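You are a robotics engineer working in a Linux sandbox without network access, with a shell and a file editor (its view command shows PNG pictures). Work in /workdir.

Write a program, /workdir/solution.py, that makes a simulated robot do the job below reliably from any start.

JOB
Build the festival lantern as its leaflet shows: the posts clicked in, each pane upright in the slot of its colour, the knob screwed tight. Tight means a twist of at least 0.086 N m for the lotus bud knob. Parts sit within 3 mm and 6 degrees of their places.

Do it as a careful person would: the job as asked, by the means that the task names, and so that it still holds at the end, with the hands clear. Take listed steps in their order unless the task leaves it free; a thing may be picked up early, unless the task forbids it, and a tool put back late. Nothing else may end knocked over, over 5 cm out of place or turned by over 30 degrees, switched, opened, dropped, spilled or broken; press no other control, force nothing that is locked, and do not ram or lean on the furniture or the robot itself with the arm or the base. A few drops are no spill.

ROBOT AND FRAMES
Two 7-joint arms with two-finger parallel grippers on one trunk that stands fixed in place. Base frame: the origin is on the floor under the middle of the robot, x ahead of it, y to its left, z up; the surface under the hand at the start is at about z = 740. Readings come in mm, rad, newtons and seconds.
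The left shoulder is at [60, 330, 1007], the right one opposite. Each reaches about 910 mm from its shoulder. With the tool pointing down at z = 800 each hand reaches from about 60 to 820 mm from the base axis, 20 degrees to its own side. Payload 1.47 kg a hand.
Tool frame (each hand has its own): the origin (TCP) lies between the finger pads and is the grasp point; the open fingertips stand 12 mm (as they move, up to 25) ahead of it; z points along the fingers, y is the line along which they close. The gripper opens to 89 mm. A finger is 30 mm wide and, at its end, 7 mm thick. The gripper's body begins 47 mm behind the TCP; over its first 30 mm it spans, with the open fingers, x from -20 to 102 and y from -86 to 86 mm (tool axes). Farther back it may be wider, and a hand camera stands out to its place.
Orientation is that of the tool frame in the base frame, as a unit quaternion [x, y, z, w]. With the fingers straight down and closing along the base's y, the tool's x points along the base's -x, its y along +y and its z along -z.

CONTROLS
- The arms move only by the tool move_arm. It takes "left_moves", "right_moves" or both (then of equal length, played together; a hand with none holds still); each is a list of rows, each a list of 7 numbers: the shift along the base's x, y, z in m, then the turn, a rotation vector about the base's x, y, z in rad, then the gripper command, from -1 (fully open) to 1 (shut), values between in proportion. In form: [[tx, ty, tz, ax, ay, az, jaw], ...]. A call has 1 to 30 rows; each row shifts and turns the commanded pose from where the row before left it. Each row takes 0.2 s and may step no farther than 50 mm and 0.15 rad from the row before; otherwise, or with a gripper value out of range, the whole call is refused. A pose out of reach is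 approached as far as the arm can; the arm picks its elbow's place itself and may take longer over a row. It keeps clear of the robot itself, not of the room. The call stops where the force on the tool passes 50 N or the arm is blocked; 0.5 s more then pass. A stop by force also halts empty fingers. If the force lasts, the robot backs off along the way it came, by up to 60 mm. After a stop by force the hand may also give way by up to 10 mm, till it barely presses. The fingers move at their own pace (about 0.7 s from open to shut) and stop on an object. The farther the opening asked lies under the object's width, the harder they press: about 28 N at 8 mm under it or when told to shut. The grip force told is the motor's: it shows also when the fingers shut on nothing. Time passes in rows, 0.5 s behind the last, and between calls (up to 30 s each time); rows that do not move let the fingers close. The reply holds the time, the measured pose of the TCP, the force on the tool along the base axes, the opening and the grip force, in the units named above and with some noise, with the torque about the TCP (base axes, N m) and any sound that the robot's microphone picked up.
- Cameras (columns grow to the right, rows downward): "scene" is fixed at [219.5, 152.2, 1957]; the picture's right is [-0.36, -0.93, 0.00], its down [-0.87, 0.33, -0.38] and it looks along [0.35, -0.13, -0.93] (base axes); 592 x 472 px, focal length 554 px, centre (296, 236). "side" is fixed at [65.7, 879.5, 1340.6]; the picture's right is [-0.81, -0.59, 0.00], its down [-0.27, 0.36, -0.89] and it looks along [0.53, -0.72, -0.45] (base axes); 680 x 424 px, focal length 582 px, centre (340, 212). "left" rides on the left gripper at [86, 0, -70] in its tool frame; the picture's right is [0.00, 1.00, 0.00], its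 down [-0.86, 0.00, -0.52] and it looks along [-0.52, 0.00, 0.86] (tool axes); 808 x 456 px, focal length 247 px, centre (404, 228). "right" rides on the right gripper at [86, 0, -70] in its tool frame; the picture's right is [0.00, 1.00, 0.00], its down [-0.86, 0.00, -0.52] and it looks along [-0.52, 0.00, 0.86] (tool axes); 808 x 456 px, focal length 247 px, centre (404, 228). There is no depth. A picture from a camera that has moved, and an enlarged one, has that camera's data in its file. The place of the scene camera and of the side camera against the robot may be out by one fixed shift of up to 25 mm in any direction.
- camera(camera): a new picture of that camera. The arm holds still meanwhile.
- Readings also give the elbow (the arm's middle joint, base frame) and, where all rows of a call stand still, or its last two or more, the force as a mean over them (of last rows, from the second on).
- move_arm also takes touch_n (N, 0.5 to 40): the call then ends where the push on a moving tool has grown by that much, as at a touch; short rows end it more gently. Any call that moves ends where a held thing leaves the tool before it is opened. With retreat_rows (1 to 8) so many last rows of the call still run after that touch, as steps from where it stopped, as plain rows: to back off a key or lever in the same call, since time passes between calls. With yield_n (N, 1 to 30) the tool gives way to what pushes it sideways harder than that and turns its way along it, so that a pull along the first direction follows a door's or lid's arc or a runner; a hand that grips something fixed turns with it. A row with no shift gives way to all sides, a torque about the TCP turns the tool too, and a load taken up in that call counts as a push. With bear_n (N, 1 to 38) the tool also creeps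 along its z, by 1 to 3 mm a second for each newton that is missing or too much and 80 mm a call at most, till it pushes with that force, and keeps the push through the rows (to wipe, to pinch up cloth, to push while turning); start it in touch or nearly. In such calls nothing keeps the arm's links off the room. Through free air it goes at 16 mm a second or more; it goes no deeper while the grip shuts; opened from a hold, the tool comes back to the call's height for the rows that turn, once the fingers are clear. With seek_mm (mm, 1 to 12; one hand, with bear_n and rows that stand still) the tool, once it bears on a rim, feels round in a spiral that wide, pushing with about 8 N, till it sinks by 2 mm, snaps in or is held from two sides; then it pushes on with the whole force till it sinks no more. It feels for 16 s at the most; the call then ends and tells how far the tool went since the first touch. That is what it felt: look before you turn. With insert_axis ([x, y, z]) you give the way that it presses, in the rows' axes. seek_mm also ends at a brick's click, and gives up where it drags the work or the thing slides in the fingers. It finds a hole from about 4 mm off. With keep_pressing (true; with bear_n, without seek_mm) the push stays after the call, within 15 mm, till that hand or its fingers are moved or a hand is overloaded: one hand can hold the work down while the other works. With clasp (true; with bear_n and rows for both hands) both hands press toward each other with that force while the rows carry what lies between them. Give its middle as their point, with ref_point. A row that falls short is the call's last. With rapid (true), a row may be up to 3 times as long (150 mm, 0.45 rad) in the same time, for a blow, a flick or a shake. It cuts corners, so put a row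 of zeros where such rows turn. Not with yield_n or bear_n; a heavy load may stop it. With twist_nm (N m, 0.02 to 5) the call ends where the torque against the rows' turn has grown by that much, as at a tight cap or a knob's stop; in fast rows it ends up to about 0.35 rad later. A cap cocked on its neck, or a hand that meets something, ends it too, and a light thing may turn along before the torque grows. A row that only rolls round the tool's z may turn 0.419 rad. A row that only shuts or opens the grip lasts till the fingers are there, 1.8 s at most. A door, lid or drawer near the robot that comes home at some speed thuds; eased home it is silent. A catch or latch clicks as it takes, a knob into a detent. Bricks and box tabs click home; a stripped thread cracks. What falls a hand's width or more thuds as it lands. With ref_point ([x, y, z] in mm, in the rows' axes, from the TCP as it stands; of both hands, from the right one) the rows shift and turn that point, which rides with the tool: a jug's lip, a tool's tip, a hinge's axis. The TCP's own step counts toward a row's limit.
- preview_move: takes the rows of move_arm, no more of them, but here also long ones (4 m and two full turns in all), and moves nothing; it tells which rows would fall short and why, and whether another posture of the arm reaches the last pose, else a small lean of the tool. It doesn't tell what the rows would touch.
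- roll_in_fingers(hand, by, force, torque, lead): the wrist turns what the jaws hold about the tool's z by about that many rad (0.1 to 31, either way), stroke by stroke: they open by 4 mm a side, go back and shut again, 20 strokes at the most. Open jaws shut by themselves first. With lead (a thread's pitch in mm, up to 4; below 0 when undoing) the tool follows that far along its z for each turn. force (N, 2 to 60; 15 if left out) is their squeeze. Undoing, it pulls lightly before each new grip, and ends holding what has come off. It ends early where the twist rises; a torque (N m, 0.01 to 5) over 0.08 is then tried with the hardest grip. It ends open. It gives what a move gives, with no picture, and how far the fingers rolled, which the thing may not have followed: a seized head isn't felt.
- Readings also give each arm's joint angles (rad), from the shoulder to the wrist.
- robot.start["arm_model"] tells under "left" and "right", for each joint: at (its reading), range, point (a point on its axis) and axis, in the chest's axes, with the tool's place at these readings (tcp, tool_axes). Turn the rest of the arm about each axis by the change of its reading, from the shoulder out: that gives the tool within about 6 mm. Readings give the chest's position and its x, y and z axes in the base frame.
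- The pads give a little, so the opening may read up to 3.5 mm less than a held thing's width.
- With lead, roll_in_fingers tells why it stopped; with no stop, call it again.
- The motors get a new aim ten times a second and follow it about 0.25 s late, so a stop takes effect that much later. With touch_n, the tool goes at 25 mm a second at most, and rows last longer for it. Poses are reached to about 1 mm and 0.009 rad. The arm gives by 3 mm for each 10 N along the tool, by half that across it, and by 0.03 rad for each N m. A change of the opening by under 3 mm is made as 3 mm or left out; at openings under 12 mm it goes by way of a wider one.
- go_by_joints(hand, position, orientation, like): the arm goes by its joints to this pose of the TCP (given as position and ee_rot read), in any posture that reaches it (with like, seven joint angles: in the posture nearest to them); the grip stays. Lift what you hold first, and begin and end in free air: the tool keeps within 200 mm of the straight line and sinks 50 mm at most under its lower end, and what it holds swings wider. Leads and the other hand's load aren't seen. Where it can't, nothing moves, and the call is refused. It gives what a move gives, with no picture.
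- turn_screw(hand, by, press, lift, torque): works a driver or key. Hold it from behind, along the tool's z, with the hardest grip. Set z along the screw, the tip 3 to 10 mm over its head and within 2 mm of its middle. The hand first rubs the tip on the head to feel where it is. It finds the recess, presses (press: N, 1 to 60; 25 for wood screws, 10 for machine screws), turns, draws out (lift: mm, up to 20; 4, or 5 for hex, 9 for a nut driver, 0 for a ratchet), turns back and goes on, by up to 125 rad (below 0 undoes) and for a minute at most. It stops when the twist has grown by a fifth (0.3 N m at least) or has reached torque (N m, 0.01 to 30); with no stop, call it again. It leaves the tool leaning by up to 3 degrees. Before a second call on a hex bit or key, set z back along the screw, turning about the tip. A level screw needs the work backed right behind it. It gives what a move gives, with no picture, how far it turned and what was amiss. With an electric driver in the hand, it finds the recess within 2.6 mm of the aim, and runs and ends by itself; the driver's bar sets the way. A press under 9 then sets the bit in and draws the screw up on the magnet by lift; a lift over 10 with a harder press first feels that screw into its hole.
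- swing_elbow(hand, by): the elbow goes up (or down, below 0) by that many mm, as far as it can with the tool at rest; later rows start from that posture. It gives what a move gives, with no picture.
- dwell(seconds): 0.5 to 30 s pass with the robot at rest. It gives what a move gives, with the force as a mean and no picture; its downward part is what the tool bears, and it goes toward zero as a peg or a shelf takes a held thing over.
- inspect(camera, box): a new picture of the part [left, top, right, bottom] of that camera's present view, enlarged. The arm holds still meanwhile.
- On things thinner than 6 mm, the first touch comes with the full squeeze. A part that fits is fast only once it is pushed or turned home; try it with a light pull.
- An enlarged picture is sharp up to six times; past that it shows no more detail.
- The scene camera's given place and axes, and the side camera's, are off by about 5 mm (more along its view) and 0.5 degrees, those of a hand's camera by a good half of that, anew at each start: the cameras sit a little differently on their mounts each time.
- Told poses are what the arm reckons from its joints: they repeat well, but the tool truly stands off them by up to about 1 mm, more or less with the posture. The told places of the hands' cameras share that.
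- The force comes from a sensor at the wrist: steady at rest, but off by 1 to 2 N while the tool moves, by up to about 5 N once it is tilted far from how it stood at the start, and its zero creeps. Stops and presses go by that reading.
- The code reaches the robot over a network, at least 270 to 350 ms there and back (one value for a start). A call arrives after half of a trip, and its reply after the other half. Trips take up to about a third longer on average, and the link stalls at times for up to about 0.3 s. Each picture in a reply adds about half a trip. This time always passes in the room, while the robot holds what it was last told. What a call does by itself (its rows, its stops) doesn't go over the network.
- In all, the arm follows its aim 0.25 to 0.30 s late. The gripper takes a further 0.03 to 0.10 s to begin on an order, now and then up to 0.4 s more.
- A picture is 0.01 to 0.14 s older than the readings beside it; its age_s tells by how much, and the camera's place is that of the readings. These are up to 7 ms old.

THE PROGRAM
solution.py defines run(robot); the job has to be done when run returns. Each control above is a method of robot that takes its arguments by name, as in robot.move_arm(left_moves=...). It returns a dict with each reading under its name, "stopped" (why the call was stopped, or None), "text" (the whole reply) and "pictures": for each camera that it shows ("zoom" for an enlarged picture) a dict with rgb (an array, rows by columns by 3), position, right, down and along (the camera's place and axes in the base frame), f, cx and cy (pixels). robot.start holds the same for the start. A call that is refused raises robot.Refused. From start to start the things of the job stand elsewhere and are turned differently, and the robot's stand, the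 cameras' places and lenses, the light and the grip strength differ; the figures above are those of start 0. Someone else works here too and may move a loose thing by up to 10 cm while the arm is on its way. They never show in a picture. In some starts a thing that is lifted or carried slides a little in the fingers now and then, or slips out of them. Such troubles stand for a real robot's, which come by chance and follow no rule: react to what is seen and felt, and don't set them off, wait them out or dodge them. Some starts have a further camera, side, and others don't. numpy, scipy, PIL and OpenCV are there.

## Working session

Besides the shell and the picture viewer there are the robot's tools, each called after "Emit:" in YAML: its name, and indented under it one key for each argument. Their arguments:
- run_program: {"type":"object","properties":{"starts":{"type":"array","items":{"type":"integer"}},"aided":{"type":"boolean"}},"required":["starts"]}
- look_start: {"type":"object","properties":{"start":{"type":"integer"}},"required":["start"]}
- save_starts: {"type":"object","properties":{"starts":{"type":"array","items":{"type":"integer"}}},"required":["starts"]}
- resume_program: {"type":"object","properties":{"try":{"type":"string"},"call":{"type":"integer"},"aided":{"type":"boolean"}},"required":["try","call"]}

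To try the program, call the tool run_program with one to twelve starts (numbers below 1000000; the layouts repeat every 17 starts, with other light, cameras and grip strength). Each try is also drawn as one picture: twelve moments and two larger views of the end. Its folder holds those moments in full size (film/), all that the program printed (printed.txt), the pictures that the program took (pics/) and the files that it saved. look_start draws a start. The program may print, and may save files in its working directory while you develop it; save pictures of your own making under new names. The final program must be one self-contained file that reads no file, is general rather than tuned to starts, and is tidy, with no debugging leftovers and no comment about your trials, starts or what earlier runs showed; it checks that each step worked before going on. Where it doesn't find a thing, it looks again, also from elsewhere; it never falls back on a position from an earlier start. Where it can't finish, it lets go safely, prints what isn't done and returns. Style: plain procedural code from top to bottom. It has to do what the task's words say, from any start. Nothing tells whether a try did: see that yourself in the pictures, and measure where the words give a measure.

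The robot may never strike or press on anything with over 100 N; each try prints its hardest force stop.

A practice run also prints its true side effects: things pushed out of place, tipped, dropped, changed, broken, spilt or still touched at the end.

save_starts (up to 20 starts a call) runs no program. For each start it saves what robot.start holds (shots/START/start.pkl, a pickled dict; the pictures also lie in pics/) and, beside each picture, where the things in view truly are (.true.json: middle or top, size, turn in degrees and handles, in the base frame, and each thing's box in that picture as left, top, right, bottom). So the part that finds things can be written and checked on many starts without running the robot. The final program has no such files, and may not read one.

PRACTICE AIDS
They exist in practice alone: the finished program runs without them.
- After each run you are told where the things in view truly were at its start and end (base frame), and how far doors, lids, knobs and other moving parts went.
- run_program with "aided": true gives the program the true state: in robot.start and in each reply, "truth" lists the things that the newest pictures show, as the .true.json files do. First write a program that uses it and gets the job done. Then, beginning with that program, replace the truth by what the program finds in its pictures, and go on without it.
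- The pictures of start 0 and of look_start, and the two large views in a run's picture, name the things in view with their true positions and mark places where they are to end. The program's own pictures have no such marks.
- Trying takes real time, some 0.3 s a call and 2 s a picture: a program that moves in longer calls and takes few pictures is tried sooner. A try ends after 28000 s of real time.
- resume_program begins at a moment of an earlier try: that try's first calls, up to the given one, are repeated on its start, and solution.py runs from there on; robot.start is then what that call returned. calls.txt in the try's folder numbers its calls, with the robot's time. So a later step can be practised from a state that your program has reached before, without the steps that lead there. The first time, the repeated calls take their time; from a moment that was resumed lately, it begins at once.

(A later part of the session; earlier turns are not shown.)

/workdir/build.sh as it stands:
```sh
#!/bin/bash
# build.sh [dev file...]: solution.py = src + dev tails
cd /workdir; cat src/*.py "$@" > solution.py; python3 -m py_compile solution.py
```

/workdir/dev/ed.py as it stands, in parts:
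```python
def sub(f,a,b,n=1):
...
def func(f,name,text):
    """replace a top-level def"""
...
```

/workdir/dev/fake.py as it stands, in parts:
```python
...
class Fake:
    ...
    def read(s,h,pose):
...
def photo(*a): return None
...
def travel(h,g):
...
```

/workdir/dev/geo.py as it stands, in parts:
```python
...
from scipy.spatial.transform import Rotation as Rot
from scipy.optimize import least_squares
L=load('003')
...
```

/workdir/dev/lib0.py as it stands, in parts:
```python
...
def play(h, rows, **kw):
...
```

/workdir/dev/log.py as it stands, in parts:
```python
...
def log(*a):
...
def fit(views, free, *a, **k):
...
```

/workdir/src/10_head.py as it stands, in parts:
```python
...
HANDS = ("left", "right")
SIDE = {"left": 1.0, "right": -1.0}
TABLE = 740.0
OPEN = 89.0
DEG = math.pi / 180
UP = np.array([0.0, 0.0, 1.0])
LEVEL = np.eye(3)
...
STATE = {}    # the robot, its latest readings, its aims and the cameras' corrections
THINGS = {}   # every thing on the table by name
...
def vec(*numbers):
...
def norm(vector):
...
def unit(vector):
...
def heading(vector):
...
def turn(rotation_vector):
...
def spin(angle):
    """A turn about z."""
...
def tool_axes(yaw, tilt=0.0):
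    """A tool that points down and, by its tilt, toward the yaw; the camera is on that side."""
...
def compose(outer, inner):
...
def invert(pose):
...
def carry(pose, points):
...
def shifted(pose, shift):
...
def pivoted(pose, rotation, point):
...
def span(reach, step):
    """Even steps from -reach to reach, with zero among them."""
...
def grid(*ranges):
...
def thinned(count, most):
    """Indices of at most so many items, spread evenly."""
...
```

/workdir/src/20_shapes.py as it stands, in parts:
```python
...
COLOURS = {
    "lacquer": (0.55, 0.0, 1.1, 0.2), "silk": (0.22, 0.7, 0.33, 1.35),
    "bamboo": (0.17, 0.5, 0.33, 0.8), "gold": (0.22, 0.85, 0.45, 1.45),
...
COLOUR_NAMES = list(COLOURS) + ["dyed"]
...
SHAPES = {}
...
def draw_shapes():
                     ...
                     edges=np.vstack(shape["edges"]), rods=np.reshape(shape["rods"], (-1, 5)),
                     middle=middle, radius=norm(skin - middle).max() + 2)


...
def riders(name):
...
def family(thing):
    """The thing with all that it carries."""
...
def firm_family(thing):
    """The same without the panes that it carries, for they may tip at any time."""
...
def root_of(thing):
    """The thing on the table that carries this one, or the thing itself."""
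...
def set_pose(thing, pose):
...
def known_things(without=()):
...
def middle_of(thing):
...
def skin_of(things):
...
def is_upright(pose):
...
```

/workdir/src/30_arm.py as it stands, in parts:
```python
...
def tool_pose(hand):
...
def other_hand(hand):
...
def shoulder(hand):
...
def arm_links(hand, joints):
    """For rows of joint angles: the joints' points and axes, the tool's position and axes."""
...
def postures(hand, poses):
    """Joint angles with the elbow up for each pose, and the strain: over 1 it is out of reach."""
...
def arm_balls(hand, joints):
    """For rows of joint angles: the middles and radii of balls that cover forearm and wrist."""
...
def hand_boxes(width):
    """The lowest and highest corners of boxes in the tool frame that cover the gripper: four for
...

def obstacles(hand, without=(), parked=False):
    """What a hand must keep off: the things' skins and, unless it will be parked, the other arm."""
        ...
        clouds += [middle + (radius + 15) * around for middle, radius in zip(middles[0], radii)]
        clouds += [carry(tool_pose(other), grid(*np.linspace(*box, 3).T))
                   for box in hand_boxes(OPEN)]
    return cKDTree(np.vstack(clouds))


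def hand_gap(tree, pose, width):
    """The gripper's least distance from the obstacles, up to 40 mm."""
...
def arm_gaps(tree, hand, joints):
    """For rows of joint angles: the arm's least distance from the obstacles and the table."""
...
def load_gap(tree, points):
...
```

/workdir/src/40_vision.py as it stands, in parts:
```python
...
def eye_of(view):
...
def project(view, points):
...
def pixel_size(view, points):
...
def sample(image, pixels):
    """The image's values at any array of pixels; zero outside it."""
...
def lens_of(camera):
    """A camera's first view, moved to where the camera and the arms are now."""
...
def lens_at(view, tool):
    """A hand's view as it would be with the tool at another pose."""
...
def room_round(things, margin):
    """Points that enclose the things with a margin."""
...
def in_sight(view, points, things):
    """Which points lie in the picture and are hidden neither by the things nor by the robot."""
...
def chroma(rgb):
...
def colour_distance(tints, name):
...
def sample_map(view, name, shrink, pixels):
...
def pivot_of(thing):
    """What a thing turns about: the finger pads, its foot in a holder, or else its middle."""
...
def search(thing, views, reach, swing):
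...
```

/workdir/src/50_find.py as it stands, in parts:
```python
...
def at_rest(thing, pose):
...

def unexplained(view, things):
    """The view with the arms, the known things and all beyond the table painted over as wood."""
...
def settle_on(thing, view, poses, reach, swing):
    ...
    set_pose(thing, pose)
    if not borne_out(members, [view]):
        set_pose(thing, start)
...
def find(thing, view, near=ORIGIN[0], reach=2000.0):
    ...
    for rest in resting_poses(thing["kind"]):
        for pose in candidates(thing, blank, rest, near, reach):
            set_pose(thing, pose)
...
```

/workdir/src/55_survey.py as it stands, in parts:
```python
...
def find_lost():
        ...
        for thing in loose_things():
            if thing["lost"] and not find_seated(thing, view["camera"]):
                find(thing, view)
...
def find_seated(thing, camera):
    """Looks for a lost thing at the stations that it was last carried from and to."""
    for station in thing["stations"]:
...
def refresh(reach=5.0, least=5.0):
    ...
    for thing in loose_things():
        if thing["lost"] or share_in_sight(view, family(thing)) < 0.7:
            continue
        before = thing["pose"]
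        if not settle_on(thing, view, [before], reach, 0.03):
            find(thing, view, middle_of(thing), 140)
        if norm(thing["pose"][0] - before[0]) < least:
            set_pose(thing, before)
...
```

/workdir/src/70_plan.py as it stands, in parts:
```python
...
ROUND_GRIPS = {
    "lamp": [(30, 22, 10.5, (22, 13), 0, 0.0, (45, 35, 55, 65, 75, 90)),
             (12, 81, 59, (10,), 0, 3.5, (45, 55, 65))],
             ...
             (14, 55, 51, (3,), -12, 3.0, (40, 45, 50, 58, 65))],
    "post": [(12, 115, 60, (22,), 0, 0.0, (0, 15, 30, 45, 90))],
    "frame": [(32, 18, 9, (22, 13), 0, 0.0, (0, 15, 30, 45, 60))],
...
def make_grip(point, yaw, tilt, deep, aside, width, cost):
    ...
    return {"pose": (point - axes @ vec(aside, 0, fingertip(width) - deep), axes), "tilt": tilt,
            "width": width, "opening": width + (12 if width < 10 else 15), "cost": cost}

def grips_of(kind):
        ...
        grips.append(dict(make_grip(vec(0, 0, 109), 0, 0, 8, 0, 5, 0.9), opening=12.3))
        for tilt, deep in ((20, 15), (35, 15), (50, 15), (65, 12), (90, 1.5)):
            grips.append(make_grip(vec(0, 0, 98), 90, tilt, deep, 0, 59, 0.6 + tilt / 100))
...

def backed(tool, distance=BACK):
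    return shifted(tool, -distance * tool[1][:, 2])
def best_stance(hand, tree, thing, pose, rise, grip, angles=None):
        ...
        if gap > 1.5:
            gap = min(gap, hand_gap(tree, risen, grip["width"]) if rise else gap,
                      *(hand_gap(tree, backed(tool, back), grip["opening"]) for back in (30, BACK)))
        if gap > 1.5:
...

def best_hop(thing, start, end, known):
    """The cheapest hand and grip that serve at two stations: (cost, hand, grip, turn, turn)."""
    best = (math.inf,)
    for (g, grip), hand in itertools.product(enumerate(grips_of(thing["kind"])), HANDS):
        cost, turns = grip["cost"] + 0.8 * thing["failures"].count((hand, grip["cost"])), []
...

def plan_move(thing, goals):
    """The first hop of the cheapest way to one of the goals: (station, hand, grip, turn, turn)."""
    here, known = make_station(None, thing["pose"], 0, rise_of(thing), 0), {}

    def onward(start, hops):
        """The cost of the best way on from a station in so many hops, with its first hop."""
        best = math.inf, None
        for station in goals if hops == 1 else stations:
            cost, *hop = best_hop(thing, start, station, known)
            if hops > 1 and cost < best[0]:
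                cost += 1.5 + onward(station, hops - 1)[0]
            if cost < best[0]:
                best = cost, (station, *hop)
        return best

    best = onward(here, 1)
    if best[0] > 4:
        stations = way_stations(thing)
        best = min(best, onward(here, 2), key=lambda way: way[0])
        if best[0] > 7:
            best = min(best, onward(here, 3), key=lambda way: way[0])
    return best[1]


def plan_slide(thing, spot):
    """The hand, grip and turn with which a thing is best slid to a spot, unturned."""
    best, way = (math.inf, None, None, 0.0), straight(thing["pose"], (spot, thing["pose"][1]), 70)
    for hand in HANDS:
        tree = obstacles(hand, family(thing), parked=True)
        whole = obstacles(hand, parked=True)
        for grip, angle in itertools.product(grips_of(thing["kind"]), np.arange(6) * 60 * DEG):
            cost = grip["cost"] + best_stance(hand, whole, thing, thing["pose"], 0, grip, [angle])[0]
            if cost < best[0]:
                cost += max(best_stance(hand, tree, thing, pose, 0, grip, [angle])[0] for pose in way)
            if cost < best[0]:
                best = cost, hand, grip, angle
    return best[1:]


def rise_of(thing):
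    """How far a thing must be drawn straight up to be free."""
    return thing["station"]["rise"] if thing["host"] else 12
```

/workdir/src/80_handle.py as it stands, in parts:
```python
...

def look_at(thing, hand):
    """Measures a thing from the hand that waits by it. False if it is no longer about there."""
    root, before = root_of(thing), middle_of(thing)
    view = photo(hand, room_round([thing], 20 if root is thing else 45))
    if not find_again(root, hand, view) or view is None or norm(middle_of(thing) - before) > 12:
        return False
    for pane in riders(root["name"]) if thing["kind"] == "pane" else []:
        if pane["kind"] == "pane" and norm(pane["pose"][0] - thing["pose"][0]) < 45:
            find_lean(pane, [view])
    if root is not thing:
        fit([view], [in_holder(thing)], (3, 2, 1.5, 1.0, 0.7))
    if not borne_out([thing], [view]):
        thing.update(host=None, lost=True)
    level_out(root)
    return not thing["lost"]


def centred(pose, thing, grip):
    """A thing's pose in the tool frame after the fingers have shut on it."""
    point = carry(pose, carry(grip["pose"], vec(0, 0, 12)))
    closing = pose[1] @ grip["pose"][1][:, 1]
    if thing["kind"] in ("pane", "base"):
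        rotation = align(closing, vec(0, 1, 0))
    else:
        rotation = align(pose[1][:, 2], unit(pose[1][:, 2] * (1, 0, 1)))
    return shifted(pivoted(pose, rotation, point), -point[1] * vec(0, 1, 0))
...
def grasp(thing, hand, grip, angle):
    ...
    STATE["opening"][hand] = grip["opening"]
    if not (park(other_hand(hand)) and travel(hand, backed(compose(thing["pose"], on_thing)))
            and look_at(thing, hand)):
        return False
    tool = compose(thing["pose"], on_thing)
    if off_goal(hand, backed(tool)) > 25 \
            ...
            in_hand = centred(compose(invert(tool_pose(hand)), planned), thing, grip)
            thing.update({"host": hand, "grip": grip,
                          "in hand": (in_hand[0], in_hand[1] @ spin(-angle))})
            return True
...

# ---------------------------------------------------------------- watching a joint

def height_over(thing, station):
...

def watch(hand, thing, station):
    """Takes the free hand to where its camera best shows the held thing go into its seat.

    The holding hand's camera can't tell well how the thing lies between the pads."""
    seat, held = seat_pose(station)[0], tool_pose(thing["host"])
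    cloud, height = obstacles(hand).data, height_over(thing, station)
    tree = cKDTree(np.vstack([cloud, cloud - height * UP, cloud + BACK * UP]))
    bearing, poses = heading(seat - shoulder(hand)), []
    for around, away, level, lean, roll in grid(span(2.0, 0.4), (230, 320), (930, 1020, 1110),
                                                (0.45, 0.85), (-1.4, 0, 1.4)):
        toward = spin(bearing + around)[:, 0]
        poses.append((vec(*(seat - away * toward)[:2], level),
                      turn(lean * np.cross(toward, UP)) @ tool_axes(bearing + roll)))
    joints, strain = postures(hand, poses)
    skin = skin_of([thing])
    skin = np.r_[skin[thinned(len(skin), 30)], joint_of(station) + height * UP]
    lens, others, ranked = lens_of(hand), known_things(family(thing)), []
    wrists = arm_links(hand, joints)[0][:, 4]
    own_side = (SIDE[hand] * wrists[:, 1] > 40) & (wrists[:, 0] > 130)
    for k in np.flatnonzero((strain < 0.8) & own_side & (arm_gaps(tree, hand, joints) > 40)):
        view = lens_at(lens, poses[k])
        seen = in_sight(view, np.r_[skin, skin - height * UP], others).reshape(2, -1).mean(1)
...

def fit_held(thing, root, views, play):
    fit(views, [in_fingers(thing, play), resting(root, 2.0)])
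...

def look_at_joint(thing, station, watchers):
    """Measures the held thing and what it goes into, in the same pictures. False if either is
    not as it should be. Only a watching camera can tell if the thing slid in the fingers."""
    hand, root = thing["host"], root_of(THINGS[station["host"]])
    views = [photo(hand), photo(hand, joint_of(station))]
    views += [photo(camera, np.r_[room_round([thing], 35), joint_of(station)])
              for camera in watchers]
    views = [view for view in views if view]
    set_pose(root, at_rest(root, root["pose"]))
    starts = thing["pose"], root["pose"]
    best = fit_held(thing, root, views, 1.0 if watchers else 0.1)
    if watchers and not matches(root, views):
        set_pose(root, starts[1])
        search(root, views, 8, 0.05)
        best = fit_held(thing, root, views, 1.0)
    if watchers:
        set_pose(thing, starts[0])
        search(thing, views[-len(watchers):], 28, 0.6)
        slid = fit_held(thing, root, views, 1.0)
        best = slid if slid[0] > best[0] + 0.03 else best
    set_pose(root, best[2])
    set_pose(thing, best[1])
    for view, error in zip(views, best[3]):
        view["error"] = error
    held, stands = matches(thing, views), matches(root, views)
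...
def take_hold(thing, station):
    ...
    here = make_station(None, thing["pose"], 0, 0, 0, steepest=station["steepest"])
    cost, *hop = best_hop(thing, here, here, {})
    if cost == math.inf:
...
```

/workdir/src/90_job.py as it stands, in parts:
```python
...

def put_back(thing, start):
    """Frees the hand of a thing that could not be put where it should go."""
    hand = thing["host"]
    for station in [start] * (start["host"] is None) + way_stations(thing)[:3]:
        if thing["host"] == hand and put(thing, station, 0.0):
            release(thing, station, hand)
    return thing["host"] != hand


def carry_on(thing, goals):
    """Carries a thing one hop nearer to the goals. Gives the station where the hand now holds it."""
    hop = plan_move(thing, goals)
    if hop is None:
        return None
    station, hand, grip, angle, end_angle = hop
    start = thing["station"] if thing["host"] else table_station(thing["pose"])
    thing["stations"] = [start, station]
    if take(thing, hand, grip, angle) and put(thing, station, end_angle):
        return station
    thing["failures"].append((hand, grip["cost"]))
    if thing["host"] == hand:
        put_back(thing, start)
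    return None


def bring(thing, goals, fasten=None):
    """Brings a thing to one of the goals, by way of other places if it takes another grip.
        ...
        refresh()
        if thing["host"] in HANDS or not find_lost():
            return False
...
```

```bash
cd /workdir && cat > src/57_fallen.py <<'E'
# ---------------------------------------------------------------- finding what has fallen

CELL = 5.0   # the side of the cells in which a fallen thing is sought


def viewpoints(hand, spot, tree, aways, levels, leans):
    """Poses in easy reach from which the hand faces a spot, each with how awkward it is."""
    bearing, poses = heading(spot - shoulder(hand)), []
    for around, away, level, lean, roll in grid(span(2.0, 0.4), aways, levels, leans,
                                                (-1.4, 0, 1.4)):
        toward = spin(bearing + around)[:, 0]
        poses.append((vec(*(spot - away * toward)[:2], level),
                      turn(lean * np.cross(toward, UP)) @ tool_axes(bearing + roll)))
    joints, strain = postures(hand, poses)
    wrists = arm_links(hand, joints)[0][:, 4]
    own_side = (SIDE[hand] * wrists[:, 1] > 40) & (wrists[:, 0] > 130)
    awkward = (0.15 - joints[:, 1]).clip(0) + (0.5 - joints[:, 5]).clip(0) + strain ** 3
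    easy = (strain < 0.8) & own_side & (arm_gaps(tree, hand, joints) > 40)
    return [(poses[k], awkward[k]) for k in np.flatnonzero(easy)]


def go_and_look(hand, ranked, tree):
    """Takes the hand to the best of some (cost, pose) that has room and a way to it."""
    roomy = (pose for _, pose in sorted(ranked, key=lambda pair: pair[0])
             if hand_gap(tree, pose, OPEN) > 35)
    STATE["opening"][hand] = OPEN
    return any(travel(hand, pose) for pose in itertools.islice(roomy, 6))


def look_round(spot):
    """Views from many sides of what lies round a spot on the table."""
    around, rays = spot + grid(span(130, 65), span(130, 65), (5, 130)), [np.zeros(3)]
    for hand in HANDS:
        park(hand)
    views = [photo(camera, around) for camera in fixed_cameras()]
    for hand, count in zip(sorted(HANDS, key=lambda hand: norm(spot - shoulder(hand))), (3, 2)):
        tree, lens = obstacles(hand), lens_of(hand)
        options = viewpoints(hand, spot, tree, (70, 200, 330), (990, 1070), (0.2, 0.7))
        for _ in range(count):
            ranked = []
            for pose, awkward in options:
                view = lens_at(lens, pose)
                ray = view["told"][0] - spot
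                novelty = min(norm(unit(ray) - np.array(rays)).min(), 0.7)
                ranked.append((norm(ray) / 600 + 0.4 * awkward - 1.5 * novelty
                               - in_sight(view, around, []).mean(), pose))
            if go_and_look(hand, ranked, tree):
                views.append(photo(hand, around))
                rays.append(unit(lens_of(hand)["told"][0] - spot))
        park(hand)
    return [view for view in views if view]


def colour_votes(thing, view, points):
    """How much a view speaks for or against the thing being at each point. Its colour counts
    for little in front of known things, which may have that colour too."""
    shrink = max(1, int(0.6 * CELL / pixel_size(view, points.mean(0))))
    names = {thing["colour"] or COLOUR_NAMES[int(c)] for c in set(thing["shape"]["dots"][:, 6])}
    pixels, others = project(view, points), known_things([thing])
    alike, anew = (np.max([sample_map(picture, name, shrink, pixels) for name in names], axis=0)
                   for picture in (view, unexplained(view, [thing])))
    seen = np.concatenate([in_sight(view, part, others) for part in np.array_split(points, 40)])
    return seen * ((alike - 0.3).clip(max=0.12) + (anew - 0.4).clip(0))


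def likely_poses(thing, views, spot):
    """Poses of any kind round a spot, at which all views show the thing's colours."""
    shape, size = thing["shape"], (69, 69, 50)
    cells = np.indices(size).reshape(3, -1).T
    points = spot + CELL * (cells - (34, 34, -0.5))
    votes = np.mean([colour_votes(thing, view, points) for view in views], axis=0).reshape(size)
    smooth = gaussian_filter(votes.clip(0), shape["radius"] / CELL / 5)
    middles = np.argsort(-smooth.ravel())[:3000]
    rim = int(shape["radius"] / CELL) + 2
    votes = np.pad(votes, rim, constant_values=-0.2)
    strides = np.array(votes.strides) // votes.itemsize
    body = shape["dots"][:40, :3] - shape["dots"][:40, 3:6] - shape["middle"]
    turns = Rotation.random(2000, random_state=0).as_matrix()
    starts = (cells[middles] + rim) @ strides
    offsets = (body @ turns.transpose(0, 2, 1) / CELL).round().astype(int) @ strides
    scores = np.array([votes.ravel()[row[:, None] + starts].mean(0) for row in offsets])
    best, where = scores.max(1), points[middles[scores.argmax(1)]]
    poses = []
    while len(poses) < 8 and best.max() > 0:
        k = best.argmax()
        poses.append((where[k] - turns[k] @ shape["middle"], turns[k]))
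        best[norm(where - where[k]) + shape["radius"] * norm(turns[:, :, 2] - turns[k, :, 2])
             < 20] = 0
    return poses


def afloat(thing, play):
    """A thing that is free in every way, as fit takes it."""
    return thing, middle_of(thing), freedom([play] * 3, [play * 90 / thing["shape"]["radius"]] * 3)


def search_freely(thing, views):
    """Moves and turns a thing every way, in ever smaller steps, to where the views show it."""
    for step in (4.0, 3.0, 1.5):
        shifts = step * grid(*[range(-2, 3)] * 3)
        turns = grid((-1, 0, 1), (-1, 0, 1), (-1, 0, 1) if thing["shape"]["fold"] else [0])
        turns = turns * (1.5 * step / vec(*thing["shape"]["reaches"])) @ thing["pose"][1].T
        scores = sum(sweep(thing, view, shifts, turns, step, 60, 120) for view in views)
        row, column = np.unravel_index(scores.argmax(), scores.shape)
        set_pose(thing, shifted(pivoted(thing["pose"], turn(turns[row]), pivot_of(thing)),
                                shifts[column]))


def tell_top(pane, views):
    """Turns a loose pane's pose end for end if the views say so: its dark rim is widest at the
    foot, and its emblem is nearer the top."""
    vote = 0.0
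    for view in views:
        face = 2.5 * np.sign(carry(invert(pane["pose"]), eye_of(view)[0])[1])
        for way in (1, -1):
            rim, field, emblem = (carry(pane["pose"], grid(range(-wide, wide + 1, 2), [face],
                                                           59 + way * np.arange(*heights)))
                                  for wide, heights in ((22, (-52, -45)), (22, (-41, -35)),
                                                        (8, (13, 25))))
            rim, field, emblem = (sample(view["rgb"], project(view, points))[
                in_sight(view, points, known_things([pane]))] for points in (rim, field, emblem))
            clear = abs(unit(eye_of(view)[0] - middle_of(pane)) @ pane["pose"][1][:, 1])
            if min(len(rim), len(field)) > 40:
                vote += way * clear * np.log(np.median(field.sum(1)) / np.median(rim.sum(1)))
            if len(emblem) > 40:
                vote += 0.3 * way * clear * (colour_distance(chroma(emblem), pane["colour"])
                                             > 0.3).mean()
    if vote < 0:
        set_pose(pane, pivoted(pane["pose"], turn(math.pi * pane["pose"][1][:, 1]),
                               middle_of(pane)))


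def is_near_seat(thing, station):
    off = thing["pose"][0] - seat_pose(station)[0]
    return (norm(off[:2]) < (9 if thing["kind"] == "pane" else 3)
            and abs(off[2]) < station["short"] + 1 and lean_of(thing) < 9 * DEG)


def find_fallen(thing):
    """Looks for a part round where it was last known, however it has come to lie."""
    start, spot = thing["pose"], vec(*middle_of(thing)[:2], TABLE)
    views, fits = look_round(spot), []
    stations = [station for station in thing["stations"] if station["host"]]
    near = [other for other in known_things() if other["host"] is None and not is_askew(other)
            and other["kind"] != "leaflet" and norm(other["pose"][0] - spot) < 300]
    fit(views, [resting(other) for other in near])
    others = cKDTree(skin_of(known_things()))
    for pose in [start, *map(seat_pose, stations), *likely_poses(thing, views, spot)]:
        set_pose(thing, pose)
        search_freely(thing, views)
        fit(views, [afloat(thing, 4)] + [resting(other, 0.3) for other in near])
        shared = (others.query(skin_of([thing]))[0] < 3).mean()
        if shared < 0.65 and borne_out([thing], views):
            fits.append((merit_of(thing, views), thing["pose"]))
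    if not fits:
        set_pose(thing, start)
        return False
    set_pose(thing, max(fits, key=lambda pair: pair[0])[1])
    fit(views, [afloat(thing, 1)] + [resting(other, 0.3) for other in near])
    if thing["kind"] == "pane":
        tell_top(thing, views)
    pose = thing["pose"]
    if not any(is_near_seat(thing, station) and fit_seated(thing, station, views)
               for station in stations):
        set_pose(thing, pose)
        thing.update(lost=False, failures=[])
        if not is_askew(thing):
            set_pose(thing, at_rest(thing, pose))
    return True


def find_missing():
    """Finds again whatever has dropped out of a hand or is not where it was."""
    for thing in loose_things():
        if thing["lost"] and thing["kind"] not in ("leaflet", "base", "rack", "block"):
            find_fallen(thing)
    return find_lost()


E
cat > /tmp/e.py <<'E'
exec(open('/workdir/dev/ed.py').read())
sub('10','from scipy.optimize','from scipy.ndimage import gaussian_filter\nfrom scipy.optimize')
sub('20','"lacquer": (0.55, 0.0, 1.1, 0.2)','"lacquer": (0.38, 0.03, 1.1, 0.2)')
sub('20','''                     middle=middle, radius=norm(skin - middle).max() + 2)''','''                     middle=middle, radius=norm(skin - middle).max() + 2,
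                     reaches=[norm(np.cross(skin - middle, axis)).max() for axis in LEVEL])''')
# keep the turn of things that are found again
sub('50','''        for pose in candidates(thing, blank, rest, near, reach):''','''        rest = rest[0], spin(heading(start[1][:, 0]) * is_upright(rest)) @ rest[1]
        for pose in candidates(thing, blank, rest, near, reach):''')
sub('50','''    if not borne_out(members, [view]):''','''    if not (borne_out(members, [view]) or borne_out(firm_family(thing), [view])):''')
sub('50','''def unexplained(view, things):''','''def is_askew(thing):
    """Whether a loose thing leans or lies on something, and so is not at rest on the table."""
    skin = thing["shape"]["skin"]
    off = carry(at_rest(thing, thing["pose"]), skin) - carry(thing["pose"], skin)
    return thing["host"] is None and norm(off).max() > 3.5


def unexplained(view, things):''')
func('55','find_seated','')
sub('55','''            if thing["lost"] and not find_seated(thing, view["camera"]):''','''            if thing["lost"]:''')
sub('55','''        if thing["lost"] or share_in_sight(view, family(thing)) < 0.7:
            continue
        before = thing["pose"]
        if not settle_on(thing, view, [before], reach, 0.03):
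            find(thing, view, middle_of(thing), 140)
''','''        if thing["lost"] or is_askew(thing) or share_in_sight(view, family(thing)) < 0.7:
            continue
        before = thing["pose"]
        if not settle_on(thing, view, [before], reach, 0.03):
            close = photo("scene", room_round(family(thing), 20))
            if not (close and settle_on(thing, close, [before], reach, 0.03)):
                find(thing, view, middle_of(thing), 140)
''')
sub('30','''        clouds += [carry(tool_pose(other), grid(*np.linspace(*box, 3).T))
                   for box in hand_boxes(OPEN)]
''','''        clouds.append(gripper_skin(other))
''')
sub('30','''def obstacles(hand''','''def gripper_skin(hand):
    """Points all over a gripper as it stands."""
    clouds = []
    for low, high in hand_boxes(STATE[hand + "_width"]):
        points = grid(*[np.linspace(a, b, int((b - a) / 9) + 2) for a, b in zip(low, high)])
        clouds.append(points[((points == low) | (points == high)).any(1)])
    return carry(tool_pose(hand), np.vstack(clouds))


def obstacles(hand''')
# ---- planning
sub('70','(45, 35, 55, 65, 75, 90))','(45, 35, 55, 65))')
sub('70','(0, 15, 30, 45, 90))]','(0, 15, 30, 45))]')
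sub('70','(65, 12), (90, 1.5))','(65, 12))')
sub('70','''def backed(tool''','''def spare_grips(kind):
    """Further ways to hold a thing that has fallen, till the other hand takes it. Low ones are
    best, for they leave the top to that hand."""
    tilts, ways = (-120, -90, -60, 45, 60, 75, 90, 105, 120, 135, 150, 180), []
    width, heights = {"pane": (59, (18, 42, 59, 98)), "post": (12, (15, 40, 65, 90, 115)),
                      "lamp": (30, (16,)), "drum": (54, (16,))}.get(kind, (0, ()))
    for height, tilt in itertools.product(heights, tilts):
        ways.append((height * UP, 90, tilt, 13, width))
    for height, tilt in itertools.product(heights if kind in ("pane", "post") else (), (-90, 90)):
        ways.append((height * UP, 90, tilt, 1.0 if kind == "pane" else 4.0, width))
    for x, z, slant in grid((-17, 0, 17), (12, 59, 106), (-30, 0, 30)) if kind == "pane" else ():
        ways.append((vec(x, 0, z), 0, slant - heading((np.sign(z - 59), np.sign(x))) / DEG, 15, 5))
    skin, grips = cKDTree(SHAPES[kind]["skin"]), []
    for k, (point, yaw, tilt, deep, width) in enumerate(ways):
        cost = abs(point[2] - 45) / 60 + 2 * (point[2] > 75) + 0.5 / deep + k / 1e4
        grip = make_grip(point, yaw, tilt, deep, 0, width, cost)
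        if hand_gap(skin, grip["pose"], grip["opening"]) > 3:
            grips += [grip, dict(grip, opening=width + 7, cost=cost + 0.8)]
    return sorted(grips, key=lambda grip: grip["cost"])


def backed(tool''')
sub('70','''            gap = min(gap, hand_gap(tree, risen, grip["width"]) if rise else gap,
''','''            gap = min(gap, hand_gap(tree, tool, grip["width"]), hand_gap(tree, risen, grip["width"]),
''')
sub('70','''def best_hop(thing, start, end, known):''','''def best_hop(thing, start, end, known, grips):''')
sub('70','enumerate(grips_of(thing["kind"])), HANDS)','enumerate(grips), HANDS)')
func('70','plan_move','''
def plan_move(thing, goals):
    """The first hop of the cheapest way to one of the goals: (station, hand, grip, turn, turn).
    The station is None where the thing is best passed to the other hand."""
    here, known = make_station(None, thing["pose"], 0, rise_of(thing), 0), {}
    grips = grips_of(thing["kind"])

    def onward(start, hops):
        """The cost of the best way on from a station in so many hops, with its first hop."""
        best = math.inf, None
        for station in goals if hops == 1 else stations:
            cost, *hop = best_hop(thing, start, station, known, grips)
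            if hops > 1 and cost < best[0]:
                cost += 1.5 + onward(station, hops - 1)[0]
            if cost < best[0]:
                best = cost, (station, *hop)
        return best

    best = onward(here, 1)
    if best[0] > 4:
        stations = way_stations(thing)
        best = min(best, onward(here, 2), key=lambda way: way[0])
    if best[0] > 7:
        best = min(best, onward(here, 3), key=lambda way: way[0])
    if best[0] > 7:
        cost, *hop = best_hop(thing, here, here, {}, spare_grips(thing["kind"]))
        best = min(best, (7 + cost, (None, *hop)), key=lambda way: way[0])
    return best[1]


def plan_meeting(thing, on_thing):
    """The pose at which the hand that holds a thing best offers it to the other hand, which is to
    have this pose on the thing. None if there is none."""
    giver, taker = thing["host"], other_hand(thing["host"])
    middle, poses = carry(thing["in hand"], thing["shape"]["middle"]), {giver: []}
    for x, z, yaw, lean, roll in grid((380, 460), (980, 1060), (0.5, 1.0, 1.5), (0.2, 0.6, 1.0, 1.4),
                                      span(2.4, 0.4)):
        axes = tool_axes(-SIDE[giver] * yaw, lean) @ spin(roll)
        poses[giver].append((vec(x, 0, z) - axes @ middle, axes))
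    poses[taker] = [compose(pose, compose(thing["in hand"], on_thing)) for pose in poses[giver]]
    costs, balls = 0, []
    for hand in HANDS:
        joints, strain = postures(hand, poses[hand])
        wrists, pointing = arm_links(hand, joints)[0][:, 4], np.array([p[1] for p in poses[hand]])
        room = arm_gaps(obstacles(hand, [thing], parked=True), hand, joints)
        costs = (costs + 1.5 * strain ** 3 + 0.1 * np.abs(joints[:, 4:]).sum(1)
                 + 3 * (0.7 - joints[:, 5]).clip(0) + 2 * (0.15 - joints[:, 1]).clip(0)
                 + 100 * ((strain > 0.9) | (room < 40) | (pointing[:, 2, 2] > 0)
                          | (SIDE[hand] * wrists[:, 1] < 40) | (wrists[:, 0] < 130)))
        balls.append(arm_balls(hand, joints))
    apart = (norm(balls[0][0][:, :, None] - balls[1][0][:, None])
             - balls[0][1][:, None] - balls[1][1]).min((1, 2))
    costs += 100 * (apart < 40) + 0.01 * (150 - apart).clip(0)
    return poses[giver][costs.argmin()] if costs.min() < 100 else None


def plan_passing(thing, station):
    """How the other hand best takes the held thing: (meeting pose, grip, turn), or None. A grip
    that serves at the station comes first."""
    taker, options = other_hand(thing["host"]), []
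    tree, holder = obstacles(taker, [thing], parked=True), cKDTree(gripper_skin(thing["host"]))
    for grip in grips_of(thing["kind"]):
        cost = best_stance(taker, tree, thing, seat_pose(station), station["rise"], grip)[0]
        serves = cost < math.inf and abs(grip["tilt"]) <= station["steepest"]
        options.append((grip["cost"] + (cost if serves else 30), grip))
    options += [(20 + grip["cost"], grip) for grip in spare_grips(thing["kind"])]
    fold = thing["shape"]["fold"] or 8
    for _, grip in sorted(options, key=lambda pair: pair[0]):
        ways = []
        for angle in np.arange(fold) * 2 * math.pi / fold:
            on_thing = compose((0 * UP, spin(angle)), grip["pose"])
            tool = compose(thing["pose"], on_thing)
            gap = min(hand_gap(holder, backed(tool, back), grip["opening"]) for back in (0, 30, BACK))
            ways += [(gap, angle, on_thing)] * bool(gap > 8)
        for _, angle, on_thing in sorted(ways, key=lambda way: -way[0]):
            meeting = plan_meeting(thing, on_thing)
            if meeting:
                return meeting, grip, angle
    return None
''')
func('70','rise_of','''
def rise_of(thing):
    """How far a thing must be drawn straight up to be free."""
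    if thing["host"]:
        return thing["station"]["rise"]
    tree, skin = cKDTree(skin_of(known_things([thing]))), skin_of([thing])
    return next((rise for rise in range(12, 200, 10) if load_gap(tree, skin + rise * UP) > 8), 200)
''')
# ---- handling
func('80','look_at','''
def look_at(thing, hand):
    """Measures a thing from the hand that waits by it. False if it is no longer about there."""
    root, before = root_of(thing), middle_of(thing)
    view = photo(hand, room_round([thing], 20 if root is thing else 45))
    if thing["host"] in HANDS:
        return view is not None and fit_held(thing, [view, photo(thing["host"])], [], 2)
    if view and is_askew(thing):
        fit([view], [afloat(thing, 1.5)])
    elif not find_again(root, hand, view) or view is None:
        return False
    if norm(middle_of(thing) - before) > 12:
        return False
    for pane in riders(root["name"]) if thing["kind"] == "pane" else []:
        if pane["kind"] == "pane" and norm(pane["pose"][0] - thing["pose"][0]) < 45:
            find_lean(pane, [view])
    if root is not thing:
        fit([view], [in_holder(thing)], (3, 2, 1.5, 1.0, 0.7))
    elif thing["kind"] == "pane" and not is_askew(thing):
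        tell_top(thing, [view])
    if not borne_out([thing], [view]):
        thing.update(host=None, lost=True)
    level_out(root)
    return not thing["lost"]
''')
sub('80','''    if not (park(other_hand(hand)) and travel(hand, backed(compose(thing["pose"], on_thing)))
            and look_at(thing, hand)):
        return False
''','''    if not ((thing["host"] in HANDS or park(other_hand(hand)))
            and travel(hand, backed(compose(thing["pose"], on_thing)))
            and not thing["lost"] and look_at(thing, hand)):
        return False
''')
sub('80','''            thing.update({"host": hand, "grip": grip,
''','''            thing.update({"host": hand, "lost": False, "grip": grip,
''')
sub('80','''# ---------------------------------------------------------------- watching a joint
''','''def pass_over(thing, station):
    """Passes the held thing from hand to hand till it is held by a grip that serves at a station."""
    for _ in range(4):
        giver, held, plan = thing["host"], thing["grip"], plan_passing(thing, station)
        if plan is None:
            return False
        (meeting, grip, angle), taker = plan, other_hand(giver)
        if not (park(taker) and travel(giver, meeting) and thing["host"] == giver):
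            return False
        if grasp(thing, taker, grip, angle):
            let_go(giver, held["opening"])
            park(giver)
        if thing["host"] not in HANDS:
            return False
        if thing["host"] == taker and grip["places"] and abs(grip["tilt"]) <= station["steepest"]:
            return True
    return False


def lay_down(thing):
    """Lowers the held thing, however it is held, onto a free part of the table and lets go."""
    hand = thing["host"]
    park(other_hand(hand))
    for spot in free_spots(hand, thing):
        axes = tool_axes(heading(spot - shoulder(hand)[:2]))
        below = max(carry(thing["in hand"], thing["shape"]["skin"])[:, 2].max(), 25)
        if travel(hand, (vec(*spot, TABLE + below + 25), axes)):
            break
    aim = STATE["aim"][hand]
    play(hand, straight(aim, (vec(*aim[0][:2], TABLE + 20), aim[1]), 10), touch_n=3)
    let_go(hand, thing["grip"]["opening"] + 10)
    thing["lost"] = True


# ---------------------------------------------------------------- watching a joint
''')
func('80','watch','''
def watch(hand, thing, station):
    """Takes the free hand to where its camera best shows the held thing go into its seat.

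    The holding hand's camera can't tell well how the thing lies between the pads."""
    seat, held = seat_pose(station)[0], tool_pose(thing["host"])
    cloud, height = obstacles(hand).data, height_over(thing, station)
    tree = cKDTree(np.vstack([cloud, cloud - height * UP, cloud + BACK * UP]))
    skin = skin_of([thing])
    skin = np.r_[skin[thinned(len(skin), 30)], joint_of(station) + height * UP]
    lens, others, ranked = lens_of(hand), known_things(family(thing)), []
    for pose, awkward in viewpoints(hand, seat, tree, (230, 320), (930, 1020, 1110), (0.45, 0.85)):
        view = lens_at(lens, pose)
        seen = in_sight(view, np.r_[skin, skin - height * UP], others).reshape(2, -1).mean(1)
        ray = middle_of(thing) - height * UP - view["told"][0]
        merit = seen[0] * (0.3 + seen[1]) * (0.4 + abs(unit(ray) @ held[1][:, 1]))
        if seen[0] > 0.4:
            tried = sum(norm(pose[0] - spot) < 120 for spot in station["poor views"])
            ranked.append((norm(ray) / 1500 + 0.4 * awkward + 0.5 * tried - merit, pose))
    return go_and_look(hand, ranked, tree)
''')
func('80','fit_held','''
def fit_held(thing, views, roots, sideways):
    """Fits a held thing along with things on the table. False if the views don't bear it out.

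    The last so many views show it from the side; only they can tell if it slid in the fingers."""
    start, fits = thing["pose"], []
    for slid in (False, True) if sideways else (False,):
        set_pose(thing, start)
        if slid:
            search(thing, views[-sideways:], 28, 0.6)
        fit(views, [in_fingers(thing, 1.0 if sideways else 0.1)]
            + [resting(root, 2.0) for root in roots])
        fits.append((merit_of(thing, views) - 0.03 * slid, [view["error"] for view in views],
                     [member["pose"] for member in (thing, *roots)]))
    _, errors, poses = max(fits, key=lambda row: row[0])
    for view, error in zip(views, errors):
        view["error"] = error
    for member, pose in zip((thing, *roots), poses):
        set_pose(member, pose)
    if not matches(thing, views):
        set_pose(thing, start)
        return False
    sunk = start[0][2] - thing["pose"][0][2]
    common = sum(TABLE - root["pose"][0][2] for root in roots)
    set_pose(thing, shifted(thing["pose"], (sunk if abs(sunk - common) < 1.2 else common) * UP))
    thing["in hand"] = compose(invert(tool_pose(thing["host"])), thing["pose"])
    return True
''')
func('80','look_at_joint','''
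def look_at_joint(thing, station, watchers):
    """Measures the held thing and what it goes into, in the same pictures. False if either is
    not as it should be."""
    hand, root = thing["host"], root_of(THINGS[station["host"]])
    own = [view for view in (photo(hand), photo(hand, joint_of(station))) if view]
    across = [photo(camera, np.r_[room_round([thing], 35), joint_of(station)])
              for camera in watchers]
    views = own + [view for view in across if view]
    set_pose(root, at_rest(root, root["pose"]))
    start = root["pose"]
    held = fit_held(thing, views, [root], len(views) - len(own))
    if watchers and not matches(root, views):
        set_pose(root, start)
        search(root, views, 8, 0.05)
        held = fit_held(thing, views, [root], len(views) - len(own))
    pose, stands = root["pose"], matches(root, views)
    if not stands:
        stands = find_again(root, hand, None) and norm(root["pose"][0] - pose[0]) < 1.5
        if stands:
            set_pose(root, pose)
    level_out(root)
    return held and stands
''')
sub('80','best_hop(thing, here, here, {})','best_hop(thing, here, here, {}, grips_of(thing["kind"]))')
sub('70','''            "width": width, "opening": width + (12 if width < 10 else 15), "cost": cost}''','''            "width": width, "opening": width + (12 if width < 10 else 15), "cost": cost,
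            "places": True}''')
sub('70','''        grip = make_grip(point, yaw, tilt, deep, 0, width, cost)
''','''        grip = dict(make_grip(point, yaw, tilt, deep, 0, width, cost), places=False)
''')
func('90','put_back','''
def put_back(thing, start):
    """Frees the hand of a thing that could not be put where it should go."""
    hand = thing["host"]
    for station in [start] * (start["host"] is None) + way_stations(thing)[:3]:
        if thing["host"] == hand and thing["grip"]["places"] and put(thing, station, 0.0):
            release(thing, station, hand)
    if thing["host"] == hand:
        lay_down(thing)
''')
func('90','carry_on','''
def carry_on(thing, goals):
    """Carries a thing one hop nearer to the goals. Gives the station where a hand now holds it."""
    hop = plan_move(thing, goals)
    if hop is None:
        return None
    station, hand, grip, angle, end_angle = hop
    start = thing["station"] if thing["host"] else table_station(at_rest(thing, thing["pose"]))
    thing["stations"] = [start, station or goals[0]]
    if take(thing, hand, grip, angle) and (station or pass_over(thing, goals[0])) \\
            and put(thing, station or goals[0], end_angle):
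        return station or goals[0]
    thing["failures"].append((hand, grip["cost"]))
    if thing["host"] in HANDS:
        put_back(thing, start)
    return None
''')
sub('90','''        if thing["host"] in HANDS or not find_lost():''','''        if not find_missing():''')
E
python3 /tmp/e.py && ./build.sh
```

```text
(no output)
```

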